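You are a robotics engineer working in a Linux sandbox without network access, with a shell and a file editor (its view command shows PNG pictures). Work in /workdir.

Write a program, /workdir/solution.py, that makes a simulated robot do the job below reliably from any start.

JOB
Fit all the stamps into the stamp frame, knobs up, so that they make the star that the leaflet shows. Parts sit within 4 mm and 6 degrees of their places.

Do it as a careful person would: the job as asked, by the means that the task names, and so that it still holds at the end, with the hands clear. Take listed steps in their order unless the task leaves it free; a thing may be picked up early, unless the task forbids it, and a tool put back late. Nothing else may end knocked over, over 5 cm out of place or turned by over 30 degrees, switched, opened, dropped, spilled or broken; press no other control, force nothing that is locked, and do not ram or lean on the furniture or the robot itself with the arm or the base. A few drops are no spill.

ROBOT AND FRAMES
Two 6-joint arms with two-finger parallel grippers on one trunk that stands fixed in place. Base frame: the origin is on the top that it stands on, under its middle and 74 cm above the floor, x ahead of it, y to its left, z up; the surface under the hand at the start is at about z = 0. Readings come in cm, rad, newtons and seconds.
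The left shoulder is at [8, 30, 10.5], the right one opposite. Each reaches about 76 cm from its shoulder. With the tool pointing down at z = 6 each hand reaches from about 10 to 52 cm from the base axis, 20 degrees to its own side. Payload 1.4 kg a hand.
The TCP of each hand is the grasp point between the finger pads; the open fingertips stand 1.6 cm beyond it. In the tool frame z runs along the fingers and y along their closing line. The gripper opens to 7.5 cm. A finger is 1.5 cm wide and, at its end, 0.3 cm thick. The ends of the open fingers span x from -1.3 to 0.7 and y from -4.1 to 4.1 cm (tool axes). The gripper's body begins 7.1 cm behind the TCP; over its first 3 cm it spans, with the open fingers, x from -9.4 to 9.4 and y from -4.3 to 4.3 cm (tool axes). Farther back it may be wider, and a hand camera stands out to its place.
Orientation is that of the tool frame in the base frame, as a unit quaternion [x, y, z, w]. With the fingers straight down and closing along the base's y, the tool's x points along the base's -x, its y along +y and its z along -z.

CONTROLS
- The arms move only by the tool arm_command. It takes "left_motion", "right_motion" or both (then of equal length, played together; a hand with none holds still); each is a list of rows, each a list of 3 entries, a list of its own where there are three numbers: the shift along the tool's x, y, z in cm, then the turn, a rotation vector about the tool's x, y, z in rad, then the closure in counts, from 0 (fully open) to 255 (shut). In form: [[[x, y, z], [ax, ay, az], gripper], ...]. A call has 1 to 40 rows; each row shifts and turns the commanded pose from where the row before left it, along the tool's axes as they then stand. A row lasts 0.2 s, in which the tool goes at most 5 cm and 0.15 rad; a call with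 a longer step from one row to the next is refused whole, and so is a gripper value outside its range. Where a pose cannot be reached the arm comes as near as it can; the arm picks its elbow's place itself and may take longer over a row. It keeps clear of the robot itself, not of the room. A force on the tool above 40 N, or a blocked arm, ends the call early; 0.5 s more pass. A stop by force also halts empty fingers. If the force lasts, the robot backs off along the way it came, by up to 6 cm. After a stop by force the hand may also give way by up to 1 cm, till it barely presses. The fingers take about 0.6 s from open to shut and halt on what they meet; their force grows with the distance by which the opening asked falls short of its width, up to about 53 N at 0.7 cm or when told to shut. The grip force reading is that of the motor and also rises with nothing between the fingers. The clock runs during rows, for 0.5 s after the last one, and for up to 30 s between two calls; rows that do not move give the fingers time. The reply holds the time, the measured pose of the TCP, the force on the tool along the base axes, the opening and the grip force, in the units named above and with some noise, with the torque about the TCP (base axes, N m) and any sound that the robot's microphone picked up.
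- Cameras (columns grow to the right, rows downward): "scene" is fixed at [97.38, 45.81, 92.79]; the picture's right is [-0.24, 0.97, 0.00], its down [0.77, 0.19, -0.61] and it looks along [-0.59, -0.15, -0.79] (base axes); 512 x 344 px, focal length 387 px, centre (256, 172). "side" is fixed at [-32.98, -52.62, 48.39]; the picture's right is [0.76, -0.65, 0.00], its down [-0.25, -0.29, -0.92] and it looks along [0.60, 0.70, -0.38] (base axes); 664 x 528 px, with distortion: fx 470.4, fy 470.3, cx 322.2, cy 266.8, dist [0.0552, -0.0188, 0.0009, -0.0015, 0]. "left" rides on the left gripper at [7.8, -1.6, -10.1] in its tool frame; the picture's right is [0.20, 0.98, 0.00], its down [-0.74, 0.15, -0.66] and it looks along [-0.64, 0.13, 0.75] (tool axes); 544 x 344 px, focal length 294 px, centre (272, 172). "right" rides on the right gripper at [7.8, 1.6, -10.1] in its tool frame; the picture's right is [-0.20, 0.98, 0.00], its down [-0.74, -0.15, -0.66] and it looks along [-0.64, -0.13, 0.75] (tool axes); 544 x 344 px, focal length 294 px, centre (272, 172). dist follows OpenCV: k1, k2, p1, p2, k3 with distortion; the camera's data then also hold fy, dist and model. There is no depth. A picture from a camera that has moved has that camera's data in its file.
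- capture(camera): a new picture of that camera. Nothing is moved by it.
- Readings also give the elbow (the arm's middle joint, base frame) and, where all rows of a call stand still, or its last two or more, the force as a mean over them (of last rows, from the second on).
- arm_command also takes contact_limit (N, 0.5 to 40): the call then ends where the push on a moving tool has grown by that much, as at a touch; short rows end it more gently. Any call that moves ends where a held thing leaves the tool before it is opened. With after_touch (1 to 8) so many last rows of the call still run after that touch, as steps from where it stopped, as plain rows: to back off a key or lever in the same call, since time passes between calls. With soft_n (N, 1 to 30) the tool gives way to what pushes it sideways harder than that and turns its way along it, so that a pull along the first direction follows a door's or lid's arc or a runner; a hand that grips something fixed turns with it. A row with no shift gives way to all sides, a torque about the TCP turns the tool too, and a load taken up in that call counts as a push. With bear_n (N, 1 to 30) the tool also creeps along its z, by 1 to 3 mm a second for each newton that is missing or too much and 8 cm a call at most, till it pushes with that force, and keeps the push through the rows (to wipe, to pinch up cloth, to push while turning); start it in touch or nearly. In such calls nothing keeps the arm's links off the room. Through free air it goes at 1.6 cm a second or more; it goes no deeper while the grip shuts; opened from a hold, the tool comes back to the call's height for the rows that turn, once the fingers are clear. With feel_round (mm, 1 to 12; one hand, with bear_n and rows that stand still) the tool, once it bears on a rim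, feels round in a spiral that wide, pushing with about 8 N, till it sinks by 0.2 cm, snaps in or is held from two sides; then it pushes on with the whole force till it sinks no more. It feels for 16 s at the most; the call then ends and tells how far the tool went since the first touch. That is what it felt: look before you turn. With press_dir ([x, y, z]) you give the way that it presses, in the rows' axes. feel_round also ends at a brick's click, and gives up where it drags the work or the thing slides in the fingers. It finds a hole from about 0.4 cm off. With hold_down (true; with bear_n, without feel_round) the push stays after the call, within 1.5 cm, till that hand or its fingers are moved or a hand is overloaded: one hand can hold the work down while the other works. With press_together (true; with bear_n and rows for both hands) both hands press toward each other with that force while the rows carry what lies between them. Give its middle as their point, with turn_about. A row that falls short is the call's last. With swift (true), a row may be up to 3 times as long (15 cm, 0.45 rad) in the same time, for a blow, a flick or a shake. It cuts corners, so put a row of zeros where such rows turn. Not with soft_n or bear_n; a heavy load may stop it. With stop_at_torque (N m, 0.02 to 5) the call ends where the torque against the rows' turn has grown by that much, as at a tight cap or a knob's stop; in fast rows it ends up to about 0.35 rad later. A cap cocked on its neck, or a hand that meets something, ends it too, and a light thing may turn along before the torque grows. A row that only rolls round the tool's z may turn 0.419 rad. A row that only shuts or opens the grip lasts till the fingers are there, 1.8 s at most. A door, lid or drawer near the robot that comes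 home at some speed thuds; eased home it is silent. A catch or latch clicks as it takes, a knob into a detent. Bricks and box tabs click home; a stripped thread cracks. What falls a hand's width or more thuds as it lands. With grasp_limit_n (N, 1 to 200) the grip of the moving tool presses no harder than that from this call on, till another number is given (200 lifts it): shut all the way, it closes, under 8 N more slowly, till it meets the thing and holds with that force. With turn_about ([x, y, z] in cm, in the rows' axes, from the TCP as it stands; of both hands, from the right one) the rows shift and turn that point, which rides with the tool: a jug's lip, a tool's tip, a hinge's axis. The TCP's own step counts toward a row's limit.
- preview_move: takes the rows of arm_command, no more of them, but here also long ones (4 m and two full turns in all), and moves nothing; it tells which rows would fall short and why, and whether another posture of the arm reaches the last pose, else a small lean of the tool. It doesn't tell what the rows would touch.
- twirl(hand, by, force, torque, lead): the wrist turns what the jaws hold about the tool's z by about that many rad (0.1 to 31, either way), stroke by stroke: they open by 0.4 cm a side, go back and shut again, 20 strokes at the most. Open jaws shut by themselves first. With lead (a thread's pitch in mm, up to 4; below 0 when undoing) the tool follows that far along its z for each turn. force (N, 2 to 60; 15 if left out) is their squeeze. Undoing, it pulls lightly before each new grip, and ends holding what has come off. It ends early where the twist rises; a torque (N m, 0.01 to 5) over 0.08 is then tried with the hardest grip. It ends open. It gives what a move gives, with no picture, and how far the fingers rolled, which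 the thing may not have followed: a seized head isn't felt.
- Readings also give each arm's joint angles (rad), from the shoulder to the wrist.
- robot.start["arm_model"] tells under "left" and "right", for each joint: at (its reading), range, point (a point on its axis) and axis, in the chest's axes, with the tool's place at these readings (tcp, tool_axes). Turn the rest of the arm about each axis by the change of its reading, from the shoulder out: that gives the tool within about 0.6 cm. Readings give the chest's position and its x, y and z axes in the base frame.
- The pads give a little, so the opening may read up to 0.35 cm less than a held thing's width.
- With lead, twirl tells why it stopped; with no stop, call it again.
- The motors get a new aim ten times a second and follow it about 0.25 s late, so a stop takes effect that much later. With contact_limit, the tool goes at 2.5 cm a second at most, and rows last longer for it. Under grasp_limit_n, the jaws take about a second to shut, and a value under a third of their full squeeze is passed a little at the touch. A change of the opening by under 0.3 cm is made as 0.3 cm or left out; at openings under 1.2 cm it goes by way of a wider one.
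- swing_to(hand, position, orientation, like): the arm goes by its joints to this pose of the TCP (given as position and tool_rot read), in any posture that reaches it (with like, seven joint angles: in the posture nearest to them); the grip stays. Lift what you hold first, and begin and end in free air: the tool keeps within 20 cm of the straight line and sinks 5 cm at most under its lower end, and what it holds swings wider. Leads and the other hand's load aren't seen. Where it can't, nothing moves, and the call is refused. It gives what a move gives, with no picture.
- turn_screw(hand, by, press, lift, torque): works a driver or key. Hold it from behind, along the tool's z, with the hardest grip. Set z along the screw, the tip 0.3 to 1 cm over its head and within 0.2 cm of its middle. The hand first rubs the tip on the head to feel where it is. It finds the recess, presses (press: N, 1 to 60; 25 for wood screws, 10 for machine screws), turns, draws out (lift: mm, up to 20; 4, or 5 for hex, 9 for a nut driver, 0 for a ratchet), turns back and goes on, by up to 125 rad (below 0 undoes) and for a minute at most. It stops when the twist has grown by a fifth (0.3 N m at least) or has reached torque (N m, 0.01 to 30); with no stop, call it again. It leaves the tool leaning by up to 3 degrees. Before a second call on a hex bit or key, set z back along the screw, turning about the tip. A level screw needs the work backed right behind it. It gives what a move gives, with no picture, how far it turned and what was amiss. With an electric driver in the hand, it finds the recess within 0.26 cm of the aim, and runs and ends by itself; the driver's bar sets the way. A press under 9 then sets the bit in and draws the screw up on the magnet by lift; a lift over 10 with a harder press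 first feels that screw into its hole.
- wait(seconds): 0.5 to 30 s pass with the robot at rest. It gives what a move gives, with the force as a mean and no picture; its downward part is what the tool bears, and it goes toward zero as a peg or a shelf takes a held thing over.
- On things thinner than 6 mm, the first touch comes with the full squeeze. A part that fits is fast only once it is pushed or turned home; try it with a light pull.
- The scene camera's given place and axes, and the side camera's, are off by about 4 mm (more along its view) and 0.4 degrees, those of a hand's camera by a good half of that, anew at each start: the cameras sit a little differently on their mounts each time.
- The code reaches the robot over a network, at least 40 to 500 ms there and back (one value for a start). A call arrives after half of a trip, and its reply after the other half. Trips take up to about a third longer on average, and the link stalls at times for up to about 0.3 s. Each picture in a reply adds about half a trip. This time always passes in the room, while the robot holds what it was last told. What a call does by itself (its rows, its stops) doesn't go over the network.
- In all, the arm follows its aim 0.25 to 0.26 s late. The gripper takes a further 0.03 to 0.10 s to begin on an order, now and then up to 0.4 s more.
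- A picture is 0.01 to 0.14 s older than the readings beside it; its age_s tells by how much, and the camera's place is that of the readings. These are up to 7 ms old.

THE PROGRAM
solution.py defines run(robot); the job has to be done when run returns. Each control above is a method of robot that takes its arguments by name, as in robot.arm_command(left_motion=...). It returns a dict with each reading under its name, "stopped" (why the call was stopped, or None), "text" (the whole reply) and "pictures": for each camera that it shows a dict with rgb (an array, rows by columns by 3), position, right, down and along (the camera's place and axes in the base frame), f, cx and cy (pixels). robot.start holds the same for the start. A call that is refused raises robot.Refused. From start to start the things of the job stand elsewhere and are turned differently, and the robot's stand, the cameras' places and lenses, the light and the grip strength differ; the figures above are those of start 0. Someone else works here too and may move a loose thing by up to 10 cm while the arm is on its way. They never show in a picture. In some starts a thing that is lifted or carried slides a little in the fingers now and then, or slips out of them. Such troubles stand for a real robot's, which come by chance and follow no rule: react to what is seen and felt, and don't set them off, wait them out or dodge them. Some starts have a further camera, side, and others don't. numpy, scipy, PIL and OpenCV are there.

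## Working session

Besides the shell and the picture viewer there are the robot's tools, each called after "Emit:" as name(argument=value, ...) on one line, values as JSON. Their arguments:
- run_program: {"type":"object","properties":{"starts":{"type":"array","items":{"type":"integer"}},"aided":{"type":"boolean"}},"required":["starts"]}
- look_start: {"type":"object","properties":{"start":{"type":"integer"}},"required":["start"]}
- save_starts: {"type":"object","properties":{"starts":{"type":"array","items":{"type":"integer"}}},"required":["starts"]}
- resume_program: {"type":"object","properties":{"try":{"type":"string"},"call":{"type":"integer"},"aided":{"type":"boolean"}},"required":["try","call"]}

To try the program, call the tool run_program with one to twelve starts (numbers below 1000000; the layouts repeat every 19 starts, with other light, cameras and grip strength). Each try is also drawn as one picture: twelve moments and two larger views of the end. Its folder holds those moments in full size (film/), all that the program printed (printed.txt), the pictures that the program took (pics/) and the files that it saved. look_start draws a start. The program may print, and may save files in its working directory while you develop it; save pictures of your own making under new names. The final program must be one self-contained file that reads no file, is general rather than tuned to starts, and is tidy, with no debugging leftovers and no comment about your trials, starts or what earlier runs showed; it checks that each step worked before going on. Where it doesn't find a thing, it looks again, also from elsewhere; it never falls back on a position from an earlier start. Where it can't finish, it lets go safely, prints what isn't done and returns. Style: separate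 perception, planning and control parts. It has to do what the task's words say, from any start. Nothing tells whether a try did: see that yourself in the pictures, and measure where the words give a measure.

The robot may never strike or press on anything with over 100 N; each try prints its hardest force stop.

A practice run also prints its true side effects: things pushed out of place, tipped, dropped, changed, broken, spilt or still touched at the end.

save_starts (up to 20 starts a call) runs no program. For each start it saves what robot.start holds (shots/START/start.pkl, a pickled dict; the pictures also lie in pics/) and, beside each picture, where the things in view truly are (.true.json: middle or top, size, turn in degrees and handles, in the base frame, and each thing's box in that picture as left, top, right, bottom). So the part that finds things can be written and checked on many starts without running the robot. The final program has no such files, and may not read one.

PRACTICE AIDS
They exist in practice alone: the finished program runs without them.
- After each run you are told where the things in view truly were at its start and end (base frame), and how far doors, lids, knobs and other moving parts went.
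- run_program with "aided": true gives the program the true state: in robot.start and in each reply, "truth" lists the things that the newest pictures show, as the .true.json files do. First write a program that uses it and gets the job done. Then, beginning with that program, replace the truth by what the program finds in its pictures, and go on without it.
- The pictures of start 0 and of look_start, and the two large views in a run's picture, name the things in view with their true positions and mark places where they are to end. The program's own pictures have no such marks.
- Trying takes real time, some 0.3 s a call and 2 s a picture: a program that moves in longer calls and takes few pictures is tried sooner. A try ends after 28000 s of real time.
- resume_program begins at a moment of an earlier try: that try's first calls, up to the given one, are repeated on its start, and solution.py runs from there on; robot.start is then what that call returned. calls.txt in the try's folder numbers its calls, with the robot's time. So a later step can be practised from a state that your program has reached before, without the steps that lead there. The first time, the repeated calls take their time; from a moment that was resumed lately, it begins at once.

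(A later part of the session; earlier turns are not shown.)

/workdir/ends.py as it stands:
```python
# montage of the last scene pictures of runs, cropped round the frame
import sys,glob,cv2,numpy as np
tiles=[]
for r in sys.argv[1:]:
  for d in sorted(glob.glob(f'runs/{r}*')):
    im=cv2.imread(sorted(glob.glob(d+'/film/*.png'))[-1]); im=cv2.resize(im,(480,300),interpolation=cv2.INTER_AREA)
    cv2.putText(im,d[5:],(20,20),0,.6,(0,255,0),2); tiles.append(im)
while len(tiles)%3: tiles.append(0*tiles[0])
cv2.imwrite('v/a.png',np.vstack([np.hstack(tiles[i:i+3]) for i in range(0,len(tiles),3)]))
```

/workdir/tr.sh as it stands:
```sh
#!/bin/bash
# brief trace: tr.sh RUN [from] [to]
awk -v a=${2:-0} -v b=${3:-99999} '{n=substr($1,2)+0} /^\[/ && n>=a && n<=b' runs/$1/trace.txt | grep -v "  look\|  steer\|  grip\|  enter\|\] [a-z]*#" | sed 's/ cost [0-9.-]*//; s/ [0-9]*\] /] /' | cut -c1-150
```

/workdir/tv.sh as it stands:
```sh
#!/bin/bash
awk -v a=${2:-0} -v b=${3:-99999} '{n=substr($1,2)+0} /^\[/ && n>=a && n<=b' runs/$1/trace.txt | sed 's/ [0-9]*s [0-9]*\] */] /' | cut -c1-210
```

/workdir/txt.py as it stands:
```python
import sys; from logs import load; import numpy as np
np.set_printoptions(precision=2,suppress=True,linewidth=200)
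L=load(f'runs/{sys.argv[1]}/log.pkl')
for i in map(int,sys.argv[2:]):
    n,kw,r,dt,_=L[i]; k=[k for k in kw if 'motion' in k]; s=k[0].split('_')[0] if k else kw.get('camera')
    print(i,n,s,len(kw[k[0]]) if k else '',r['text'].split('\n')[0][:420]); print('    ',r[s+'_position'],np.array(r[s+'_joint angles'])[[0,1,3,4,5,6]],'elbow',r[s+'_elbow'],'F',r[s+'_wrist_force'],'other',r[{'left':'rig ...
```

Emit:
run_program(starts=[38,39,40,41,42,43,44,45,47,48,50,51])

```text
start 38: the program ran to its end; ended at 829 s after 670 calls; force stops 0; side effects: none; picture: runs/016_start38/film.png
truly, at the start (base frame, cm): stamp frame middle [31.3, 30.4, 1.3], turned -90.0 degrees; small square stamp middle [55.2, -7.7, 2.0], turned -1.0 degrees; small square stamp middle [47.0, 76.5, 2.0], turned 173.0 degrees; small square stamp middle [31.9, -13.7, 2.0], turned 137.0 degrees; small square stamp middle [25.0, 74.7, 2.0], turned -141.0 degrees; large triangle stamp middle [29.5, 2.0, 2.0], turned -32.0 degrees; large triangle stamp middle [29.7, 57.2, 2.0], turned -109.0 degrees; large triangle stamp middle [44.4, 5.0, 2.0], turned -54.0 degrees; large triangle stamp middle [15.9, 65.4, 2.0], turned 94.0 degrees; small triangle stamp middle [15.5, 8.6, 2.0], turned 43.0 degrees; small triangle stamp middle [62.3, 56.6, 2.0], turned -162.0 degrees; small triangle stamp middle [61.9, 2.3, 2.0], turned 69.0 degrees; small triangle stamp middle [42.1, 62.0, 2.0], turned 69.0 degrees; small triangle stamp middle [12.3, -12.0, 2.0], turned -152.0 degrees; small triangle stamp middle [32.2, 11.6, 2.0], turned -69.0 degrees; small triangle stamp middle [43.3, 52.7, 2.0], turned -25.0 degrees
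truly, at the end (base frame, cm): stamp frame middle [31.3, 30.4, 1.3], turned -90.0 degrees; small square stamp middle [23.6, 22.7, 3.6], turned 90.0 degrees; small square stamp middle [23.6, 38.1, 3.6], turned 179.0 degrees; small square stamp middle [39.0, 22.7, 3.6], turned -180.0 degrees; small square stamp middle [39.0, 38.1, 3.6], turned -180.0 degrees; large triangle stamp middle [31.3, 22.7, 3.6], turned 0.0 degrees; large triangle stamp middle [31.3, 38.1, 3.6], turned -180.0 degrees; large triangle stamp middle [23.6, 30.5, 3.6], turned -90.0 degrees; large triangle stamp middle [39.0, 30.3, 3.6], turned 90.0 degrees; small triangle stamp middle [33.8, 38.0, 3.6], turned 89.0 degrees; small triangle stamp middle [28.8, 22.7, 3.6], turned -90.0 degrees; small triangle stamp middle [23.6, 33.1, 3.6], turned 179.0 degrees; small triangle stamp middle [39.0, 27.7, 3.6], turned 0.0 degrees; small triangle stamp middle [33.9, 22.6, 3.6], turned -179.0 degrees; small triangle stamp middle [28.7, 38.1, 3.6], turned 1.0 degrees; small triangle stamp middle [39.1, 33.1, 3.6], turned -89.0 degrees
Setback: the stamp lies differently than planned
All stamps sit in their places.

start 39: the program ran to its end; ended at 821 s after 683 calls; force stops 0; side effects: none; picture: runs/016_start39/film.png
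truly, at the start (base frame, cm): stamp frame middle [32.0, 30.3, 1.3], turned -83.0 degrees; small square stamp middle [14.1, 12.2, 2.0], turned -97.0 degrees; small square stamp middle [40.3, 84.4, 2.0], turned -49.0 degrees; small square stamp middle [9.9, -5.0, 2.0], turned 56.0 degrees; small square stamp middle [9.0, 51.1, 2.0], turned 138.0 degrees; large triangle stamp middle [32.4, -15.3, 2.0], turned 170.0 degrees; large triangle stamp middle [39.6, 51.2, 2.0], turned -94.0 degrees; large triangle stamp middle [46.8, 9.4, 2.0], turned 77.0 degrees; large triangle stamp middle [31.4, 67.7, 2.0], turned -1.0 degrees; small triangle stamp middle [33.2, 12.5, 2.0], turned 64.0 degrees; small triangle stamp middle [17.5, 77.8, 2.0], turned -176.0 degrees; small triangle stamp middle [37.5, -4.6, 2.0], turned -45.0 degrees; small triangle stamp middle [65.4, 63.3, 2.0], turned -26.0 degrees; small triangle stamp middle [56.9, 0.4, 2.0], turned -95.0 degrees; small triangle stamp middle [38.2, -23.6, 2.0], turned -118.0 degrees; small triangle stamp middle [17.9, 64.2, 2.0], turned 79.0 degrees
truly, at the end (base frame, cm): stamp frame middle [32.0, 30.3, 1.3], turned -83.0 degrees; small square stamp middle [25.3, 21.7, 3.6], turned -83.0 degrees; small square stamp middle [38.7, 38.8, 3.6], turned -83.0 degrees; small square stamp middle [40.6, 23.5, 3.6], turned -83.0 degrees; small square stamp middle [23.4, 37.0, 3.6], turned 97.0 degrees; large triangle stamp middle [31.2, 37.9, 3.6], turned -173.0 degrees; large triangle stamp middle [24.3, 29.4, 3.6], turned -83.0 degrees; large triangle stamp middle [39.7, 31.2, 3.6], turned 97.0 degrees; large triangle stamp middle [32.9, 22.6, 3.6], turned 7.0 degrees; small triangle stamp middle [33.7, 38.2, 3.6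], turned 97.0 degrees; small triangle stamp middle [24.0, 32.0, 3.6], turned -173.0 degrees; small triangle stamp middle [40.0, 28.5, 3.6], turned 7.0 degrees; small triangle stamp middle [30.4, 22.3, 3.6], turned -83.0 degrees; small triangle stamp middle [35.5, 22.9, 3.6], turned -173.0 degrees; small triangle stamp middle [24.7, 26.9, 3.6], turned 97.0 degrees; small triangle stamp middle [28.7, 37.6, 3.6], turned 6.0 degrees
Setback: the stamp lies differently than planned
All stamps sit in their places.

start 40: the program ran to its end; ended at 1080 s after 701 calls; force stops 0; side effects: none; picture: runs/016_start40/film.png
truly, at the start (base frame, cm): stamp frame middle [35.0, -27.4, 1.3], turned -85.0 degrees; small square stamp middle [28.0, -60.7, 2.0], turned 176.0 degrees; small square stamp middle [45.7, 23.1, 2.0], turned 115.0 degrees; small square stamp middle [16.7, -58.2, 2.0], turned -166.0 degrees; small square stamp middle [36.9, 13.9, 2.0], turned 117.0 degrees; large triangle stamp middle [17.3, -69.7, 2.0], turned -98.0 degrees; large triangle stamp middle [44.7, 2.6, 2.0], turned -41.0 degrees; large triangle stamp middle [46.9, -51.2, 2.0], turned 77.0 degrees; large triangle stamp middle [22.6, 10.6, 2.0], turned 124.0 degrees; small triangle stamp middle [43.3, -69.7, 2.0], turned 144.0 degrees; small triangle stamp middle [45.9, 14.0, 2.0], turned 124.0 degrees; small triangle stamp middle [59.0, -58.5, 2.0], turned -65.0 degrees; small triangle stamp middle [64.3, 18.2, 2.0], turned 67.0 degrees; small triangle stamp middle [14.4, -45.2, 2.0], turned 85.0 degrees; small triangle stamp middle [31.3, -51.4, 2.0], turned -118.0 degrees; small triangle stamp middle [55.2, 8.0, 2.0], turned -5.0 degrees
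truly, at the end (base frame, cm): stamp frame middle [35.0, -27.4, 1.3], turned -85.0 degrees; small square stamp middle [28.0, -35.8, 3.6], turned -175.0 degrees; small square stamp middle [41.9, -19.1, 3.6], turned 5.0 degrees; small square stamp middle [26.6, -20.5, 3.6], turned -85.0 degrees; small square stamp middle [43.3, -34.4, 3.6], turned 5.0 degrees; large triangle stamp middle [35.6, -35.1, 3.6], turned 5.0 degrees; large triangle stamp middle [27.3, -28.2, 3.6], turned -85.0 degrees; large triangle stamp middle [42.6, -26.8, 3.6], turned 95.0 degrees; large triangle stamp middle [34.2, -19.8, 3.6], turned -175.0 degrees; small triangle stamp middle [27.0, -25.5, 3.6], turned -175.0 degrees; small triangle stamp middle [42.9, -29.4, 3.6], turned 5.0 degrees; small triangle stamp middle [36.7, -19.6, 3.6], turned 95.0 degrees; small triangle stamp middle [33.1, -35.3, 3.6], turned -85.0 degrees; small triangle stamp middle [27.5, -30.8, 3.6], turned 96.0 degrees; small triangle stamp middle [42.4, -24.1, 3.6], turned -84.0 degrees; small triangle stamp middle [38.4, -34.8, 3.6], turned -175.0 degrees
All stamps sit in their places.

start 41: the program ran to its end; ended at 989 s after 682 calls; force stops 0; side effects: none; picture: runs/016_start41/film.png
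truly, at the start (base frame, cm): stamp frame middle [30.8, 20.0, 1.3], turned -89.0 degrees; small square stamp middle [27.9, -11.2, 2.0], turned 167.0 degrees; small square stamp middle [50.2, 61.8, 2.0], turned 158.0 degrees; small square stamp middle [57.0, -10.0, 2.0], turned 28.0 degrees; small square stamp middle [40.6, 52.2, 2.0], turned 162.0 degrees; large triangle stamp middle [10.4, 4.3, 2.0], turned 111.0 degrees; large triangle stamp middle [38.5, 40.5, 2.0], turned -99.0 degrees; large triangle stamp middle [44.0, -0.5, 2.0], turned 82.0 degrees; large triangle stamp middle [11.0, 51.0, 2.0], turned 70.0 degrees; small triangle stamp middle [37.2, -21.2, 2.0], turned -149.0 degrees; small triangle stamp middle [21.1, 63.3, 2.0], turned 97.0 degrees; small triangle stamp middle [25.0, -21.4, 2.0], turned 140.0 degrees; small triangle stamp middle [54.4, 51.8, 2.0], turned 175.0 degrees; small triangle stamp middle [41.8, -12.6, 2.0], turned 26.0 degrees; small triangle stamp middle [47.4, -26.3, 2.0], turned -61.0 degrees; small triangle stamp middle [37.4, 62.7, 2.0], turned 138.0 degrees
truly, at the end (base frame, cm): stamp frame middle [30.8, 20.0, 1.3], turned -89.0 degrees; small square stamp middle [38.6, 12.5, 3.6], turned -179.0 degrees; small square stamp middle [38.3, 27.8, 3.6], turned 91.0 degrees; small square stamp middle [22.9, 27.5, 3.6], turned 91.0 degrees; small square stamp middle [23.2, 12.2, 3.6], turned 91.0 degrees; large triangle stamp middle [23.1, 19.9, 3.6], turned -89.0 degrees; large triangle stamp middle [30.6, 27.6, 3.6], turned -179.0 degrees; large triangle stamp middle [38.5, 20.2, 3.6], turned 91.0 degrees; large triangle stamp middle [31.0, 12.4, 3.6], turned 1.0 degrees; small triangle stamp middle [28.2, 12.3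, 3.6], turned -90.0 degrees; small triangle stamp middle [38.6, 17.5, 3.6], turned 0.0 degrees; small triangle stamp middle [23.0, 22.5, 3.6], turned -179.0 degrees; small triangle stamp middle [33.3, 27.7, 3.6], turned 92.0 degrees; small triangle stamp middle [33.6, 12.3, 3.6], turned -179.0 degrees; small triangle stamp middle [38.4, 22.7, 3.6], turned -89.0 degrees; small triangle stamp middle [23.1, 17.3, 3.6], turned 91.0 degrees
All stamps sit in their places.

start 42: the program ran to its end; ended at 828 s after 662 calls; force stops 0; side effects: none; picture: runs/016_start42/film.png
truly, at the start (base frame, cm): stamp frame middle [26.9, -18.3, 1.3], turned -98.0 degrees; small square stamp middle [14.9, -39.4, 2.0], turned 5.0 degrees; small square stamp middle [29.0, 2.0, 2.0], turned 159.0 degrees; small square stamp middle [56.1, -61.9, 2.0], turned 54.0 degrees; small square stamp middle [61.6, 19.0, 2.0], turned 105.0 degrees; large triangle stamp middle [4.1, -45.3, 2.0], turned 89.0 degrees; large triangle stamp middle [42.0, 9.0, 2.0], turned -131.0 degrees; large triangle stamp middle [46.3, -27.2, 2.0], turned 70.0 degrees; large triangle stamp middle [15.4, 18.6, 2.0], turned -145.0 degrees; small triangle stamp middle [34.8, -52.6, 2.0], turned 88.0 degrees; small triangle stamp middle [28.3, 32.3, 2.0], turned 80.0 degrees; small triangle stamp middle [25.7, -46.3, 2.0], turned 177.0 degrees; small triangle stamp middle [34.6, 19.8, 2.0], turned -73.0 degrees; small triangle stamp middle [34.3, -36.9, 2.0], turned 119.0 degrees; small triangle stamp middle [44.2, -56.8, 2.0], turned -106.0 degrees; small triangle stamp middle [45.6, -4.7, 2.0], turned -23.0 degrees
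truly, at the end (base frame, cm): stamp frame middle [26.9, -18.3, 1.3], turned -98.0 degrees; small square stamp middle [33.4, -27.0, 3.6], turned 81.0 degrees; small square stamp middle [20.4, -9.6, 3.6], turned 172.0 degrees; small square stamp middle [35.6, -11.8, 3.6], turned 82.0 degrees; small square stamp middle [18.1, -24.8, 3.6], turned -9.0 degrees; large triangle stamp middle [19.3, -17.3, 3.6], turned -99.0 degrees; large triangle stamp middle [28.0, -10.7, 3.6], turned 171.0 degrees; large triangle stamp middle [34.5, -19.4, 3.6], turned 82.0 degrees; large triangle stamp middle [25.7, -25.9, 3.6], turned -8.0 degrees; small triangle stamp middle [19.6, -14.6, 3.6], turned 171.0 degrees; small triangle stamp middle [30.5, -11.1, 3.6], turned 82.0 degrees; small triangle stamp middle [23.2, -25.5, 3.6], turned -98.0 degrees; small triangle stamp middle [34.1, -21.9, 3.6], turned -8.0 degrees; small triangle stamp middle [28.3, -26.4, 3.6], turned 173.0 degrees; small triangle stamp middle [18.9, -19.9, 3.6], turned 81.0 degrees; small triangle stamp middle [25.3, -10.4, 3.6], turned -8.0 degrees
Setback: the stamp lies differently than planned
All stamps sit in their places.

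start 43: the program ran to its end; ended at 984 s after 655 calls; force stops 0; side effects: none; picture: runs/016_start43/film.png
truly, at the start (base frame, cm): stamp frame middle [35.9, 21.0, 1.3], turned -179.0 degrees; small square stamp middle [13.0, 11.5, 2.0], turned -3.0 degrees; small square stamp middle [51.3, 48.5, 2.0], turned -22.0 degrees; small square stamp middle [44.0, -31.9, 2.0], turned 137.0 degrees; small square stamp middle [16.7, 51.2, 2.0], turned 170.0 degrees; large triangle stamp middle [12.7, -7.8, 2.0], turned 95.0 degrees; large triangle stamp middle [31.0, 67.1, 2.0], turned 150.0 degrees; large triangle stamp middle [55.2, -18.5, 2.0], turned -114.0 degrees; large triangle stamp middle [44.5, 67.0, 2.0], turned -71.0 degrees; small triangle stamp middle [23.5, -16.0, 2.0], turned 29.0 degrees; small triangle stamp middle [61.3, 66.2, 2.0], turned 28.0 degrees; small triangle stamp middle [45.3, -2.2, 2.0], turned 56.0 degrees; small triangle stamp middle [40.9, 51.1, 2.0], turned 6.0 degrees; small triangle stamp middle [26.8, 1.5, 2.0], turned -80.0 degrees; small triangle stamp middle [23.2, -25.1, 2.0], turned 173.0 degrees; small triangle stamp middle [40.9, 42.8, 2.0], turned 4.0 degrees
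truly, at the end (base frame, cm): stamp frame middle [36.0, 21.0, 1.3], turned -179.0 degrees; small square stamp middle [28.5, 13.1, 3.6], turned 2.0 degrees; small square stamp middle [43.8, 13.5, 3.6], turned -89.0 degrees; small square stamp middle [43.5, 28.8, 3.6], turned -89.0 degrees; small square stamp middle [28.1, 28.5, 3.6], turned 91.0 degrees; large triangle stamp middle [36.2, 13.3, 3.6], turned 1.0 degrees; large triangle stamp middle [43.7, 21.1, 3.6], turned 91.0 degrees; large triangle stamp middle [35.8, 28.7, 3.6], turned -179.0 degrees; large triangle stamp middle [28.2, 20.8, 3.6], turned -89.0 degrees; small triangle stamp middle [38.4, 28.8, 3.6], turned 91.0 degrees; small triangle stamp middle [43.7, 18.6, 3.6], turned 2.0 degrees; small triangle stamp middle [28.2, 23.5, 3.6], turned -179.0 degrees; small triangle stamp middle [33.6, 13.2, 3.6], turned -90.0 degrees; small triangle stamp middle [43.6, 23.8, 3.6], turned -88.0 degrees; small triangle stamp middle [38.8, 13.3, 3.6], turned -178.0 degrees; small triangle stamp middle [33.2, 28.6, 3.6], turned 1.0 degrees
Setback: the stamp lies differently than planned
All stamps sit in their places.

start 44: the program ran to its end; ended at 1231 s after 746 calls; force stops 0; side effects: none; picture: runs/016_start44/film.png
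truly, at the start (base frame, cm): stamp frame middle [34.4, 10.4, 1.3], turned -87.0 degrees; small square stamp middle [30.6, -31.8, 2.0], turned -175.0 degrees; small square stamp middle [47.8, 53.1, 2.0], turned -69.0 degrees; small square stamp middle [4.4, -14.2, 2.0], turned -16.0 degrees; small square stamp middle [33.8, 44.1, 2.0], turned -9.0 degrees; large triangle stamp middle [25.5, -19.3, 2.0], turned -99.0 degrees; large triangle stamp middle [44.8, 31.3, 2.0], turned -110.0 degrees; large triangle stamp middle [40.1, -8.9, 2.0], turned 90.0 degrees; large triangle stamp middle [11.5, 49.0, 2.0], turned 46.0 degrees; small triangle stamp middle [44.3, -40.4, 2.0], turned -93.0 degrees; small triangle stamp middle [25.2, 60.2, 2.0], turned 123.0 degrees; small triangle stamp middle [53.4, -32.9, 2.0], turned -65.0 degrees; small triangle stamp middle [57.7, 42.3, 2.0], turned -14.0 degrees; small triangle stamp middle [35.6, -23.3, 2.0], turned 82.0 degrees; small triangle stamp middle [16.9, -16.7, 2.0], turned -7.0 degrees; small triangle stamp middle [16.1, 28.3, 2.0], turned 109.0 degrees
truly, at the end (base frame, cm): stamp frame middle [34.4, 10.4, 1.3], turned -87.0 degrees; small square stamp middle [42.4, 3.0, 3.6], turned -87.0 degrees; small square stamp middle [41.7, 18.4, 3.6], turned -87.0 degrees; small square stamp middle [27.1, 2.3, 3.6], turned 93.0 degrees; small square stamp middle [26.3, 17.7, 3.6], turned -87.0 degrees; large triangle stamp middle [34.8, 2.7, 3.6], turned 3.0 degrees; large triangle stamp middle [34.0, 18.0, 3.6], turned -177.0 degrees; large triangle stamp middle [42.0, 10.7, 3.6], turned 93.0 degrees; large triangle stamp middle [26.7, 9.9, 3.6], turned -87.0 degrees; small triangle stamp middle [26.5, 12.6,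 3.6], turned -178.0 degrees; small triangle stamp middle [42.2, 8.0, 3.6], turned 3.0 degrees; small triangle stamp middle [32.2, 2.5, 3.6], turned -88.0 degrees; small triangle stamp middle [36.5, 18.2, 3.6], turned 92.0 degrees; small triangle stamp middle [26.8, 7.3, 3.6], turned 93.0 degrees; small triangle stamp middle [41.9, 13.3, 3.6], turned -87.0 degrees; small triangle stamp middle [31.4, 17.9, 3.6], turned 3.0 degrees
Setback: stopped in row 5 (left hand): the held thing left the tool; the commanded pose is now the measured one
Setback: the stamp does not go in
Setback: stopped in row 4 (left hand): the held thing left the tool; the commanded pose is now the measured one
Setback: the teal one isn't where it was expected
All stamps sit in their places.

start 45: the program ran to its end; ended at 747 s after 630 calls; force stops 0; side effects: none; picture: runs/016_start45/film.png
truly, at the start (base frame, cm): stamp frame middle [27.2, 28.3, 1.3], turned -89.0 degrees; small square stamp middle [53.7, 3.3, 2.0], turned 159.0 degrees; small square stamp middle [35.4, 64.7, 2.0], turned -54.0 degrees; small square stamp middle [35.8, 11.8, 2.0], turned 168.0 degrees; small square stamp middle [18.0, 75.7, 2.0], turned 154.0 degrees; large triangle stamp middle [26.2, 7.8, 2.0], turned -93.0 degrees; large triangle stamp middle [34.5, 53.1, 2.0], turned -71.0 degrees; large triangle stamp middle [45.3, 9.4, 2.0], turned 82.0 degrees; large triangle stamp middle [16.8, 61.2, 2.0], turned 176.0 degrees; small triangle stamp middle [16.9, 0.2, 2.0], turned 156.0 degrees; small triangle stamp middle [44.5, 65.3, 2.0], turned 146.0 degrees; small triangle stamp middle [12.3, -10.4, 2.0], turned 118.0 degrees; small triangle stamp middle [46.1, 56.4,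 2.0], turned 77.0 degrees; small triangle stamp middle [24.5, -8.6, 2.0], turned -153.0 degrees; small triangle stamp middle [41.8, -17.1, 2.0], turned 158.0 degrees; small triangle stamp middle [65.4, 63.7, 2.0], turned 55.0 degrees
truly, at the end (base frame, cm): stamp frame middle [27.2, 28.3, 1.3], turned -89.0 degrees; small square stamp middle [19.5, 35.8, 3.6], turned -179.0 degrees; small square stamp middle [34.8, 36.2, 3.6], turned -89.0 degrees; small square stamp middle [35.1, 20.8, 3.6], turned -179.0 degrees; small square stamp middle [19.8, 20.5, 3.6], turned 91.0 degrees; large triangle stamp middle [27.5, 20.6, 3.6], turned 1.0 degrees; large triangle stamp middle [19.5, 28.1, 3.6], turned -89.0 degrees; large triangle stamp middle [27.2, 36.0, 3.6], turned -179.0 degrees; large triangle stamp middle [34.9, 28.4, 3.6], turned 91.0 degrees; small triangle stamp middle [19.5, 30.6, 3.6], turned -179.0 degrees; small triangle stamp middle [35.0, 25.8, 3.6], turned 1.0 degrees; small triangle stamp middle [24.9, 20.5, 3.6], turned -89.0 degrees; small triangle stamp middle [29.7, 36.1, 3.6], turned 91.0 degrees; small triangle stamp middle [34.9, 31.2, 3.6], turned -88.0 degrees; small triangle stamp middle [30.1, 20.7, 3.6], turned -179.0 degrees; small triangle stamp middle [24.6, 36.0, 3.6], turned 1.0 degrees
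Setback: stopped in row 5 (left hand): the held thing left the tool; the commanded pose is now the measured one
All stamps sit in their places.

start 47: the program ran to its end; ended at 755 s after 657 calls; force stops 0; side effects: none; picture: runs/016_start47/film.png
truly, at the start (base frame, cm): stamp frame middle [27.5, 20.2, 1.3], turned -87.0 degrees; small square stamp middle [8.8, 7.3, 2.0], turned 68.0 degrees; small square stamp middle [30.0, 42.0, 2.0], turned -178.0 degrees; small square stamp middle [55.3, -29.5, 2.0], turned 164.0 degrees; small square stamp middle [43.6, 49.7, 2.0], turned 164.0 degrees; large triangle stamp middle [35.4, -11.8, 2.0], turned 179.0 degrees; large triangle stamp middle [42.6, 39.7, 2.0], turned 147.0 degrees; large triangle stamp middle [38.3, 1.3, 2.0], turned -13.0 degrees; large triangle stamp middle [16.2, 57.5, 2.0], turned -154.0 degrees; small triangle stamp middle [10.5, -1.9, 2.0], turned -38.0 degrees; small triangle stamp middle [47.2, 70.7, 2.0], turned 76.0 degrees; small triangle stamp middle [24.6, -5.7, 2.0], turned -106.0 degrees; small triangle stamp middle [58.1, 59.9, 2.0], turned -109.0 degrees; small triangle stamp middle [18.4, 3.4, 2.0], turned -96.0 degrees; small triangle stamp middle [50.9, -11.0, 2.0], turned -118.0 degrees; small triangle stamp middle [50.2, 58.7, 2.0], turned -69.0 degrees
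truly, at the end (base frame, cm): stamp frame middle [27.5, 20.2, 1.3], turned -87.0 degrees; small square stamp middle [34.8, 28.3, 3.6], turned 93.0 degrees; small square stamp middle [20.2, 12.1, 3.6], turned 93.0 degrees; small square stamp middle [19.5, 27.5, 3.6], turned 3.0 degrees; small square stamp middle [35.6, 13.0, 3.6], turned 93.0 degrees; large triangle stamp middle [19.8, 19.8, 3.6], turned -87.0 degrees; large triangle stamp middle [27.1, 27.9, 3.6], turned -177.0 degrees; large triangle stamp middle [27.8, 12.6, 3.6], turned 3.0 degrees; large triangle stamp middle [35.2, 20.6, 3.6], turned 93.0 degrees; small triangle stamp middle [29.8, 28.1, 3.6], turned 93.0 degrees; small triangle stamp middle [35.4, 18.0, 3.6], turned 2.0 degrees; small triangle stamp middle [25.3, 12.4, 3.6], turned -87.0 degrees; small triangle stamp middle [19.7, 22.4, 3.6], turned -177.0 degrees; small triangle stamp middle [35.0, 23.4, 3.6], turned -87.0 degrees; small triangle stamp middle [24.5, 27.8, 3.6], turned 4.0 degrees; small triangle stamp middle [19.9, 17.2, 3.6], turned 93.0 degrees
Setback: the stamp lies differently than planned
All stamps sit in their places.

start 48: the program ran to its end; ended at 856 s after 697 calls; force stops 0; side effects: none; picture: runs/016_start48/film.png
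truly, at the start (base frame, cm): stamp frame middle [31.3, -19.6, 1.3], turned -90.0 degrees; small square stamp middle [20.0, -67.4, 2.0], turned 26.0 degrees; small square stamp middle [46.4, 31.3, 2.0], turned -173.0 degrees; small square stamp middle [38.9, -70.3, 2.0], turned 83.0 degrees; small square stamp middle [48.2, 16.2, 2.0], turned -77.0 degrees; large triangle stamp middle [37.7, -53.4, 2.0], turned -65.0 degrees; large triangle stamp middle [11.1, 5.9, 2.0], turned 50.0 degrees; large triangle stamp middle [39.2, -40.6, 2.0], turned 52.0 degrees; large triangle stamp middle [36.7, -0.5, 2.0], turned -92.0 degrees; small triangle stamp middle [28.6, -46.5, 2.0], turned -172.0 degrees; small triangle stamp middle [27.6, 15.7, 2.0], turned 41.0 degrees; small triangle stamp middle [17.0, -37.6, 2.0], turned -147.0 degrees; small triangle stamp middle [38.7, 11.7, 2.0], turned -130.0 degrees; small triangle stamp middle [52.1, -47.0, 2.0], turned -60.0 degrees; small triangle stamp middle [11.4, -51.9, 2.0], turned -179.0 degrees; small triangle stamp middle [44.3, 2.7, 2.0], turned 57.0 degrees
truly, at the end (base frame, cm): stamp frame middle [31.3, -19.6, 1.3], turned -90.0 degrees; small square stamp middle [23.6, -27.3, 3.6], turned 90.0 degrees; small square stamp middle [23.6, -11.9, 3.6], turned 89.0 degrees; small square stamp middle [38.9, -27.3, 3.6], turned -179.0 degrees; small square stamp middle [39.0, -11.9, 3.6], turned 180.0 degrees; large triangle stamp middle [31.4, -27.3, 3.6], turned 0.0 degrees; large triangle stamp middle [31.2, -11.9, 3.6], turned 180.0 degrees; large triangle stamp middle [39.0, -19.6, 3.6], turned 90.0 degrees; large triangle stamp middle [23.6, -19.6, 3.6], turned -90.0 degrees; small triangle stamp middle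 [28.7, -27.3, 3.6], turned -91.0 degrees; small triangle stamp middle [39.0, -22.2, 3.6], turned 0.0 degrees; small triangle stamp middle [23.6, -17.0, 3.6], turned -180.0 degrees; small triangle stamp middle [34.0, -11.9, 3.6], turned 90.0 degrees; small triangle stamp middle [28.6, -12.0, 3.6], turned -1.0 degrees; small triangle stamp middle [38.9, -16.9, 3.6], turned -90.0 degrees; small triangle stamp middle [23.6, -22.2, 3.6], turned 90.0 degrees
Setback: the frame has moved
Setback: the frame has moved
Setback: the frame has moved
Setback: the stamp lies differently than planned
Setback: the teal one isn't where it was expected
All stamps sit in their places.

start 50: the program ran to its end; ended at 949 s after 634 calls; force stops 0; side effects: none; picture: runs/016_start50/film.png
truly, at the start (base frame, cm): stamp frame middle [31.3, -9.6, 1.3], turned -90.0 degrees; small square stamp middle [36.0, -52.1, 2.0], turned 41.0 degrees; small square stamp middle [62.9, 31.2, 2.0], turned 166.0 degrees; small square stamp middle [10.0, -46.2, 2.0], turned -131.0 degrees; small square stamp middle [37.9, 22.2, 2.0], turned 64.0 degrees; large triangle stamp middle [49.5, -58.5, 2.0], turned -140.0 degrees; large triangle stamp middle [37.9, 10.4, 2.0], turned -103.0 degrees; large triangle stamp middle [36.9, -28.6, 2.0], turned -75.0 degrees; large triangle stamp middle [48.0, 41.3, 2.0], turned -27.0 degrees; small triangle stamp middle [23.7, -37.3, 2.0], turned 179.0 degrees; small triangle stamp middle [22.4, 37.1, 2.0], turned -114.0 degrees; small triangle stamp middle [47.6, -19.4, 2.0], turned -15.0 degrees; small triangle stamp middle [47.4, 22.6, 2.0], turned -120.0 degrees; small triangle stamp middle [14.4, -15.7, 2.0], turned 103.0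 degrees; small triangle stamp middle [49.6, -44.3, 2.0], turned -123.0 degrees; small triangle stamp middle [31.2, -43.3, 2.0], turned 127.0 degrees
truly, at the end (base frame, cm): stamp frame middle [31.3, -9.6, 1.3], turned -90.0 degrees; small square stamp middle [38.9, -1.9, 3.6], turned 180.0 degrees; small square stamp middle [23.6, -17.3, 3.6], turned 90.0 degrees; small square stamp middle [39.0, -17.3, 3.6], turned 0.0 degrees; small square stamp middle [23.6, -1.9, 3.6], turned 0.0 degrees; large triangle stamp middle [39.0, -9.6, 3.6], turned 90.0 degrees; large triangle stamp middle [31.4, -1.9, 3.6], turned -180.0 degrees; large triangle stamp middle [31.4, -17.2, 3.6], turned 0.0 degrees; large triangle stamp middle [23.6, -9.6, 3.6], turned -90.0 degrees; small triangle stamp middle [28.8, -17.3, 3.6], turned -90.0 degrees; small triangle stamp middle [23.6, -7.0, 3.6], turned -180.0 degrees; small triangle stamp middle [39.1, -12.2, 3.6], turned 0.0 degrees; small triangle stamp middle [33.9, -1.9, 3.6], turned 89.0 degrees; small triangle stamp middle [23.7, -12.1, 3.6], turned 89.0 degrees; small triangle stamp middle [39.1, -6.9, 3.6], turned -89.0 degrees; small triangle stamp middle [28.9, -1.9, 3.6], turned 0.0 degrees
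Setback: the stamp lies differently than planned
Setback: the arm fell short
All stamps sit in their places.

start 51: the program ran to its end; ended at 934 s after 725 calls; force stops 0; side effects: none; picture: runs/016_start51/film.png
truly, at the start (base frame, cm): stamp frame middle [32.2, -21.4, 1.3], turned -89.0 degrees; small square stamp middle [43.6, -44.4, 2.0], turned -141.0 degrees; small square stamp middle [66.5, 6.7, 2.0], turned 168.0 degrees; small square stamp middle [46.4, -57.4, 2.0], turned -91.0 degrees; small square stamp middle [7.3, -10.9, 2.0], turned 109.0 degrees; large triangle stamp middle [51.2, -68.1, 2.0], turned -108.0 degrees; large triangle stamp middle [48.6, -19.1, 2.0], turned 93.0 degrees; large triangle stamp middle [30.6, -61.9, 2.0], turned -156.0 degrees; large triangle stamp middle [28.8, 28.9, 2.0], turned -9.0 degrees; small triangle stamp middle [30.2, -49.1, 2.0], turned -167.0 degrees; small triangle stamp middle [50.1, 10.6, 2.0], turned -145.0 degrees; small triangle stamp middle [23.2, -39.8, 2.0], turned 174.0 degrees; small triangle stamp middle [4.5, 13.5, 2.0], turned 51.0 degrees; small triangle stamp middle [14.5, -71.0, 2.0], turned 156.0 degrees; small triangle stamp middle [12.5, -46.7, 2.0], turned 27.0 degrees; small triangle stamp middle [48.8, 20.6, 2.0], turned 84.0 degrees
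truly, at the end (base frame, cm): stamp frame middle [32.2, -21.4, 1.3], turned -89.0 degrees; small square stamp middle [24.3, -13.9, 3.6], turned -89.0 degrees; small square stamp middle [40.1, -28.9, 3.6], turned 92.0 degrees; small square stamp middle [39.7, -13.5, 3.6], turned 1.0 degrees; small square stamp middle [24.8, -29.3, 3.6], turned 92.0 degrees; large triangle stamp middle [32.5, -29.1, 3.6], turned 1.0 degrees; large triangle stamp middle [39.9, -21.2, 3.6], turned 91.0 degrees; large triangle stamp middle [24.5, -21.7, 3.6], turned -89.0 degrees; large triangle stamp middle [31.9, -13.7, 3.6], turned -179.0 degrees; small triangle stamp middle [30.0, -29.2, 3.6], turned -89.0 degrees; small triangle stamp middle [34.7, -13.6, 3.6], turned 91.0 degrees; small triangle stamp middle [24.4, -19.0, 3.6], turned -179.0 degrees; small triangle stamp middle [40.0, -23.9, 3.6], turned 2.0 degrees; small triangle stamp middle [39.9, -18.6, 3.6], turned -88.0 degrees; small triangle stamp middle [24.6, -24.2, 3.6], turned 91.0 degrees; small triangle stamp middle [29.5, -13.8, 3.6], turned 1.0 degrees
All stamps sit in their places.
```

```bash
cd /workdir; cp -r src src_bak_016; python ends.py 016; for s in 44 45 48 50; do echo == $s; ./tr.sh 016_start$s | grep -B1 -A3 "SETBACK\|FAILED" | cut -c1-130; done
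```

```text
== 44
[53 119s] PICK left blue#108(33.2,44.6,-0.00,-9/0.0) tilt 10 -> [-7.62 -7.62]
[60 134s] SETBACK stopped in row 5 (left hand): the held thing left the tool; the commanded pose is now the measured one
[64 140s] FOUND blue#108(32.8,44.2,-0.00,-37/0.0) 1 0.84 0.76 [32.77 44.23  2.  ]
[66 143s] FOUND blue#108(32.8,44.2,-0.00,-37/0.0) 2 0.87 0.81 [32.78 44.24  2.  ]
[66 143s] PICK left blue#72(47.1,53.6,-0.00,22/0.0) tilt 20 -> [7.62 7.62]
--
[290 486s] PUT right white#144(24.5,-18.8,7.44,-99/0.2) tilt 10 -> [-0.   -8.47]
[305 507s] ENTRY FAILED 0.15
[323 528s] ENTRY FAILED 0.15
[342 550s] ENTRY FAILED 0.15
[344 552s] SETBACK the stamp does not go in
[346 554s] PUT right white#144(34.6,1.9,8.73,3/0.4) tilt 10 -> [-0.   -8.47]
[384 600s] PLACED white off [0.16 0.08] 0.9 of 7
[384 600s] PICK left white#114(40.7,-8.5,0.02,90/0.0) tilt 20 -> [ 8.47 -0.  ]
[394 625s] SETBACK stopped in row 4 (left hand): the held thing left the tool; the commanded pose is now the measured one
[396 626s] FOUND white#114(41.1,-8.4,0.00,78/0.0) 1 0.95 0.96 [41.11 -8.4   2.  ]
[398 629s] FOUND white#114(46.3,-0.9,2.55,-12/39.4) 1 0.81 0.73 [47.53 -1.12  4.1 ]
[400 639s] FOUND white#114(41.0,-8.3,0.00,78/0.0) 1 0.86 0.89 [41.   -8.31  2.  ]
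--
[623 1023s] PICK right teal#156(36.0,-23.7,-0.01,-143/0.0) tilt 20 -> [ 3.39 -6.77]
[626 1034s] SETBACK the teal one isn't where it was expected
[632 1042s] PICK right teal#96(45.1,-23.4,-0.00,64/0.0) tilt 20 -> [ 3.39 -6.77]
[641 1057s] PUT right teal#96(45.0,-23.5,7.15,64/0.8) tilt 20 -> [ 3.39 -6.77]
[663 1088s] PLACED teal off [-0.08  0.15] 0.7 of 15
== 45
[181 213s] PICK left white#96(16.6,62.1,0.00,176/0.0) tilt 10 -> [ 8.47 -0.  ]
[189 225s] SETBACK stopped in row 5 (left hand): the held thing left the tool; the commanded pose is now the measured one
[191 226s] FOUND white#96(16.5,62.0,-0.00,179/0.0) 1 0.9 0.9 [16.53 61.99  2.  ]
[193 228s] FOUND white#96(16.5,62.0,-0.00,-178/0.0) 2 0.92 0.81 [16.53 61.98  2.  ]
[193 228s] PICK left white#156(24.8,7.9,0.00,-93/0.0) tilt 10 -> [-0.   -8.47]
== 48
[104 192s] PUT right blue#84(19.5,-67.5,6.83,25/0.8) tilt 10 -> [-7.62  7.62]
[106 197s] SETBACK the frame has moved
[107 197s] LACKING ['frame']
[107 197s] PUT right blue#84(21.9,-14.6,7.46,90/3.8) tilt 10 -> [7.62 7.62]
[109 200s] SETBACK the frame has moved
[110 200s] LACKING ['frame']
[110 200s] PUT right blue#84(36.3,-14.6,7.47,90/3.4) tilt 10 -> [ 7.62 -7.62]
[112 204s] SETBACK the frame has moved
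[113 204s] PUT right blue#84(36.3,-25.3,7.33,0/4.3) tilt 10 -> [-7.62 -7.62]
[130 222s] PLACED blue off [0.   0.01] -0.2 of 1
[130 222s] PICK left blue#72(46.3,31.0,-0.00,7/0.0) tilt 20 -> [-7.62  7.62]
--
[237 348s] PICK right white#120(39.6,-41.4,-0.00,52/0.0) tilt 10 -> [ 8.47 -0.  ]
[241 353s] SETBACK the stamp lies differently than planned
[244 356s] PICK right white#90(36.7,-54.0,0.01,-65/0.0) tilt 10 -> [-0.   -8.47]
[252 365s] PUT right white#90(36.6,-53.9,7.00,-65/0.6) tilt 10 -> [-0.   -8.47]
[278 388s] PLACED white off [0.   0.06] -0.2 of 5
--
[599 740s] PICK right teal#180(55.3,-69.9,0.01,-179/0.1) tilt 52 -> [ 30.   -51.55]
[601 746s] SETBACK the teal one isn't where it was expected
[603 749s] PICK right teal#180(55.3,-69.8,0.01,-179/0.1) tilt 58 -> [ 36.   -39.55]
[612 760s] RELAY right teal#180(54.5,-67.4,6.29,-179/0.5) tilt 58 -> [ 38.   -39.55]
[624 775s] PICK right teal#180(38.1,-39.5,0.00,-120/0.0) tilt 10 -> [ 3.39 -6.77]
== 50
[71 121s] PICK right blue#138(35.4,-52.2,-0.00,41/0.0) tilt 10 -> [-7.62 -7.62]
[76 133s] SETBACK the stamp lies differently than planned
[79 136s] PICK right blue#174(9.5,-46.1,-0.00,49/0.0) tilt 10 -> [ 7.62 -7.62]
[87 149s] PUT right blue#174(9.4,-46.2,7.30,49/0.1) tilt 10 -> [ 7.62 -7.62]
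[106 175s] PLACED blue off [-0.07 -0.02] -0.0 of 2
--
[371 559s] PICK left red#168(21.7,37.8,-0.01,21/0.0) tilt 10 -> [-6.77  3.39]
[377 572s] SETBACK the arm fell short
[380 576s] PICK right red#90(46.1,-20.1,-0.00,120/0.0) tilt 20 -> [ 6.77 -3.39]
[390 593s] PUT right red#90(45.9,-20.2,6.74,120/0.6) tilt 20 -> [ 6.77 -3.39]
[410 618s] PLACED red off [-0.04  0.02] -0.4 of 10
```

View /workdir/v/a.png

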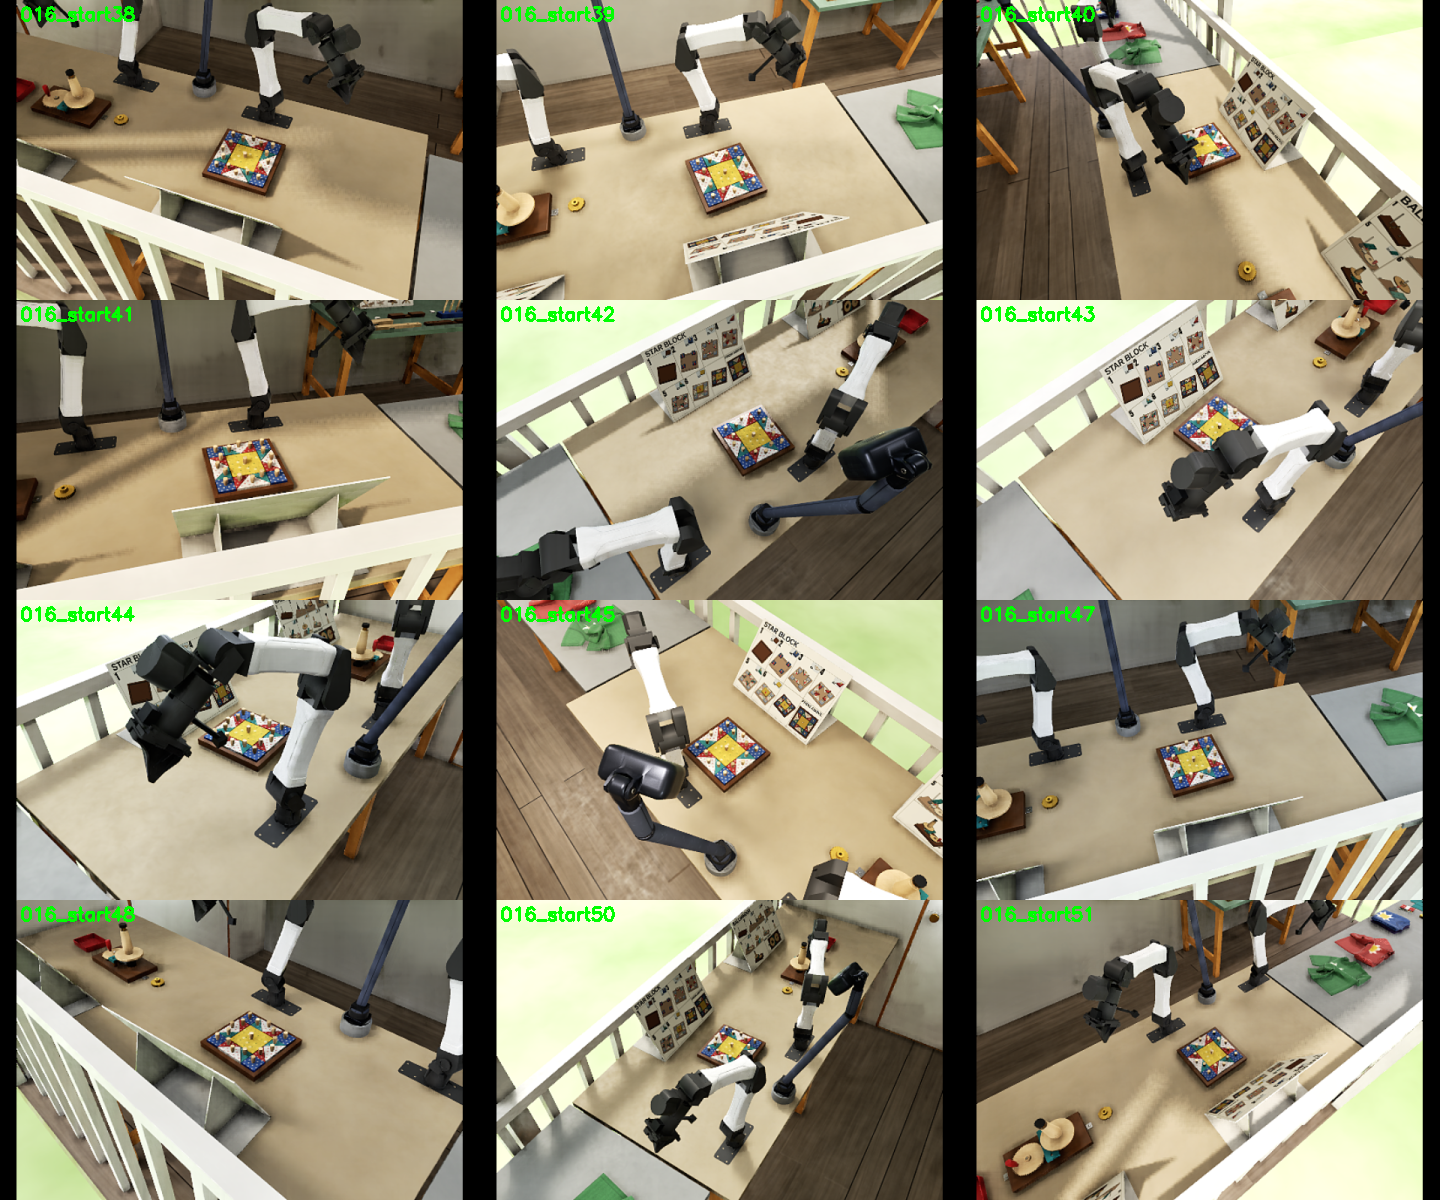

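```bash
cd /workdir; ./tv.sh 016_start48 0 115 | cut -c1-150 | awk 'NR<14 || NR>44'; python txt.py 016_start50 376 377 | cut -c1-600
```

```text
[0] look l [39.59 29.55 12.76] fi*88 bl*87 bl*83 |   
[0] look r [ 20.32 -52.03  12.27] fi*91 bl*97 wh*97 te*83 |   
[3] look l [38.87 21.95 15.08] bl76 bl75 |   
[6] look r [ 12.65 -61.31  15.06] bl98 |   
[8] look r [ 13.68 -42.05  13.23] bl78 wh91 bl*87 re*95 |   
[10] look r [ 12.5  -39.98  13.03] re93 bl79 wh92 bl87 re*98 |   
[12] look r [ 10.13 -43.8   12.87] re93 re86 wh88 te90 wh*95 te*94 |   
[14] look r [ 12.49 -54.72  14.07] te96 bl94 bl88 |   
[16] look r [ 12.03 -44.16  13.01] te98 re99 re90 wh86 wh95 te93 |   
[19] look l [31.04 65.84 14.19]  |   
[21] look l [18.71 51.27 13.88]  |   
[23] look l [16.85 35.64 13.08]  |   
[25] look l [47.6 38.3 14.2]  |   
[92] look r [ 38.75 -61.11  13.99] bl82 te93 |   
[94] look r [ 23.58 -45.18  14.07] re93 wh84 te91 wh92 bl88 te91 te83 |   
[96] look r [ 18.49 -38.53  13.23] re95 re86 te94 fr100 wh91 wh85 te88 |   
[96] LACKING ['frame']
[96] PICK right blue#84(19.6,-67.6,-0.00,25/0.0) tilt 10 cost 0.46 -> [-7.62  7.62]
[98] look r [ 16.9  -66.6   11.38] fi92 bl94 bl90 wh93 te82 |   
[100] look r [ 18.96 -67.73   6.93] fi90 bl87 bl88 wh94 te71 |   
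[102] grip 0 1.23
[104] look r [ 19.33 -67.5   10.54] blH89 wh94 te80 |  blue#84(19.5,-67.5,6.83,25/0.8) [-0.1  -0.01  0.68]
[104] PUT right blue#84(19.5,-67.5,6.83,25/0.8) tilt 10 cost 0.09 -> [-7.62  7.62]
[106] look r [ 21.91 -14.54  11.19] fr88 blH85 ye96 wh96 re82 le79 |  blue#84(21.9,-14.6,7.47,90/3.9) [-0.09 -0.02  0.69]
[106] SETBACK the frame has moved
[107] look r [ 21.91 -14.54  11.19] fr87 blH83 ye98 wh98 re85 le79 |  blue#84(21.9,-14.6,7.46,90/3.8) [-0.09 -0.02  0.7 ]
[107] LACKING ['frame']
[107] PUT right blue#84(21.9,-14.6,7.46,90/3.8) tilt 10 cost 0.14 -> [7.62 7.62]
[109] look r [ 36.28 -14.55  11.2 ] fr85 blH87 wh94 te97 ye99 re85 bl95 re84 bl81 le78 |  blue#84(36.3,-14.6,7.48,90/3.4) [-0.09 -0.03  0.7 ]
[109] SETBACK the frame has moved
[110] look r [ 36.29 -14.54  11.2 ] fr88 blH86 wh94 te97 ye99 re86 bl94 re87 bl82 le77 |  blue#84(36.3,-14.6,7.47,90/3.4) [-0.1  -0.03  0.7 ]
[110] LACKING ['frame']
[110] PUT right blue#84(36.3,-14.6,7.47,90/3.4) tilt 10 cost 0.2 -> [ 7.62 -7.62]
[112] look r [ 36.35 -25.36  11.07] fr97 blH82 wh88 re82 wh84 bl81 le82 |  blue#84(36.3,-25.4,7.33,0/4.3) [-0.09 -0.03  0.71]
[112] SETBACK the frame has moved
[113] look r [ 36.35 -25.35  11.07] fr100 blH83 wh82 re84 wh85 bl83 le82 |  blue#84(36.3,-25.3,7.33,0/4.3) [-0.1  -0.03  0.71]
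[113] PUT right blue#84(36.3,-25.3,7.33,0/4.3) tilt 10 cost 0.22 -> [-7.62 -7.62]
[115] look r [ 22.11 -29.59  11.4 ] fr92 blH82 wh94 ye100 re83 le95 |  blue#84(22.1,-29.7,7.66,89/3.9) [-0.08 -0.03  0.71]
376 capture left  takenTraceback (most recent call last):
  File "/workdir/txt.py", line 6, in <module>
    print(i,n,s,len(kw[k[0]]) if k else '',r['text'].split('\n')[0][:420]); print('    ',r[s+'_position'],np.array(r[s+'_joint angles'])[[0,1,3,4,5,6]],'elbow',r[s+'_elbow'],'F',r[s+'_wrist_force'],'other',r[{'left':'right','right':'left'}[s]+'_position'])
                                                                                         ~^^^^^^^^^^^^^^^
KeyError: 'left_position'
```

```bash
cd /workdir; ./tv.sh 016_start44 288 386 | sed 's/\(look . \[[^]]*\]\).*|/\1 |/' | cut -c1-150
```

```text
[288] grip 0 1.25
[290] look r [ 24.3  -18.71  11.1 ] |  white#144(24.5,-18.8,7.44,-99/0.2) [-0.09 -0.    0.64]
[290] PUT right white#144(24.5,-18.8,7.44,-99/0.2) tilt 10 cost 0.25 -> [-0.   -8.47]
[292] look r [34.55 -0.69 11.45] |  white#144(34.6,-0.7,7.80,1/3.9) [-0.09  0.01  0.63]
[296] look r [34.59  2.28  6.92] |  white#144(34.6,2.5,3.27,1/0.3) [-0.09  0.02  0.62]
[301] look r [34.66  2.32  7.06] |  white#144(34.7,2.5,3.43,1/0.2) [-0.09  0.02  0.61]
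[301] steer 0.07 tol 0.081
[305] look r [34.63  2.29  6.39] |  white#144(34.6,2.5,2.76,1/0.5) [-0.08  0.02  0.61]
[305] ENTRY FAILED 0.15
[307] look r [34.62  2.11  7.58] |  white#144(34.6,2.3,3.95,1/0.3) [-0.08  0.03  0.6 ]
[310] look r [34.74  2.2   7.14] |  white#144(34.7,2.4,3.51,2/0.3) [-0.08  0.03  0.6 ]
[313] look r [34.73  2.12  7.07] |  white#144(34.7,2.3,3.44,2/0.2) [-0.08  0.03  0.6 ]
[318] look r [34.71  2.1   7.13] |  white#144(34.7,2.3,3.50,2/0.2) [-0.07  0.03  0.6 ]
[323] look r [34.81  2.18  7.07] |  white#144(34.8,2.3,3.45,3/0.3) [-0.07  0.04  0.59]
[323] steer 0.223 tol 0.077
[323] ENTRY FAILED 0.15
[325] look r [34.84  2.16  7.78] |  white#144(34.8,2.3,4.15,3/0.3) [-0.07  0.04  0.59]
[329] look r [34.69  2.1   7.01] |  white#144(34.7,2.3,3.39,3/0.2) [-0.07  0.04  0.59]
[332] look r [34.67  2.15  6.88] |  white#144(34.6,2.3,3.26,2/0.1) [-0.07  0.04  0.59]
[337] look r [34.74  2.13  7.12] |  white#144(34.7,2.3,3.50,2/0.1) [-0.07  0.04  0.59]
[342] look r [34.77  2.15  7.11] |  white#144(34.7,2.3,3.50,2/0.2) [-0.07  0.04  0.59]
[342] steer 0.204 tol 0.075
[342] ENTRY FAILED 0.15
[344] look r [34.64  1.97  7.26] |  white#144(34.6,2.1,3.64,2/0.4) [-0.07  0.04  0.59]
[344] SETBACK the stamp does not go in
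[346] look r [34.62  1.78 12.35] |  white#144(34.6,1.9,8.73,3/0.4) [-0.07  0.04  0.59]
[346] PUT right white#144(34.6,1.9,8.73,3/0.4) tilt 10 cost 0.97 -> [-0.   -8.47]
[348] look r [34.56 -0.44 10.72] |  white#144(34.5,-0.5,7.11,3/4.3) [-0.07  0.05  0.59]
[351] look r [34.89  2.04  7.07] |  white#144(34.9,2.2,3.46,2/0.1) [-0.07  0.05  0.58]
[353] look r [34.75  2.19  7.34] |  white#144(34.7,2.4,3.72,3/0.2) [-0.06  0.05  0.58]
[358] look r [34.67  2.19  6.78] |  white#144(34.6,2.3,3.17,3/0.3) [-0.06  0.05  0.58]
[361] look r [34.65  2.25  7.09] |  white#144(34.6,2.4,3.48,3/0.1) [-0.06  0.05  0.58]
[361] steer 0.044 tol 0.076
[366] look r [34.61  2.2   5.59] |  white#144(34.6,2.4,1.98,3/0.1) [-0.07  0.05  0.58]
[366] enter 0.15
[371] look r [34.64  2.06  5.48] |  white#144(34.6,2.2,1.87,3/0.4) [-0.07  0.05  0.58]
[376] look r [34.66  2.07  5.44] |  white#144(34.6,2.3,1.83,3/0.3) [-0.07  0.05  0.58]
[381] look r [34.68  2.04  5.38] |  white#144(34.6,2.2,1.77,3/0.4) [-0.06  0.05  0.58]
[381] steer 0.183 tol 0.07
[382] grip 2.6 2.55
[384] look r [34.42 -1.19 11.16] |   
[384] PLACED white off [0.16 0.08] 0.9 of 7
[384] PICK left white#114(40.7,-8.5,0.02,90/0.0) tilt 20 cost 1.83 -> [ 8.47 -0.  ]
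```

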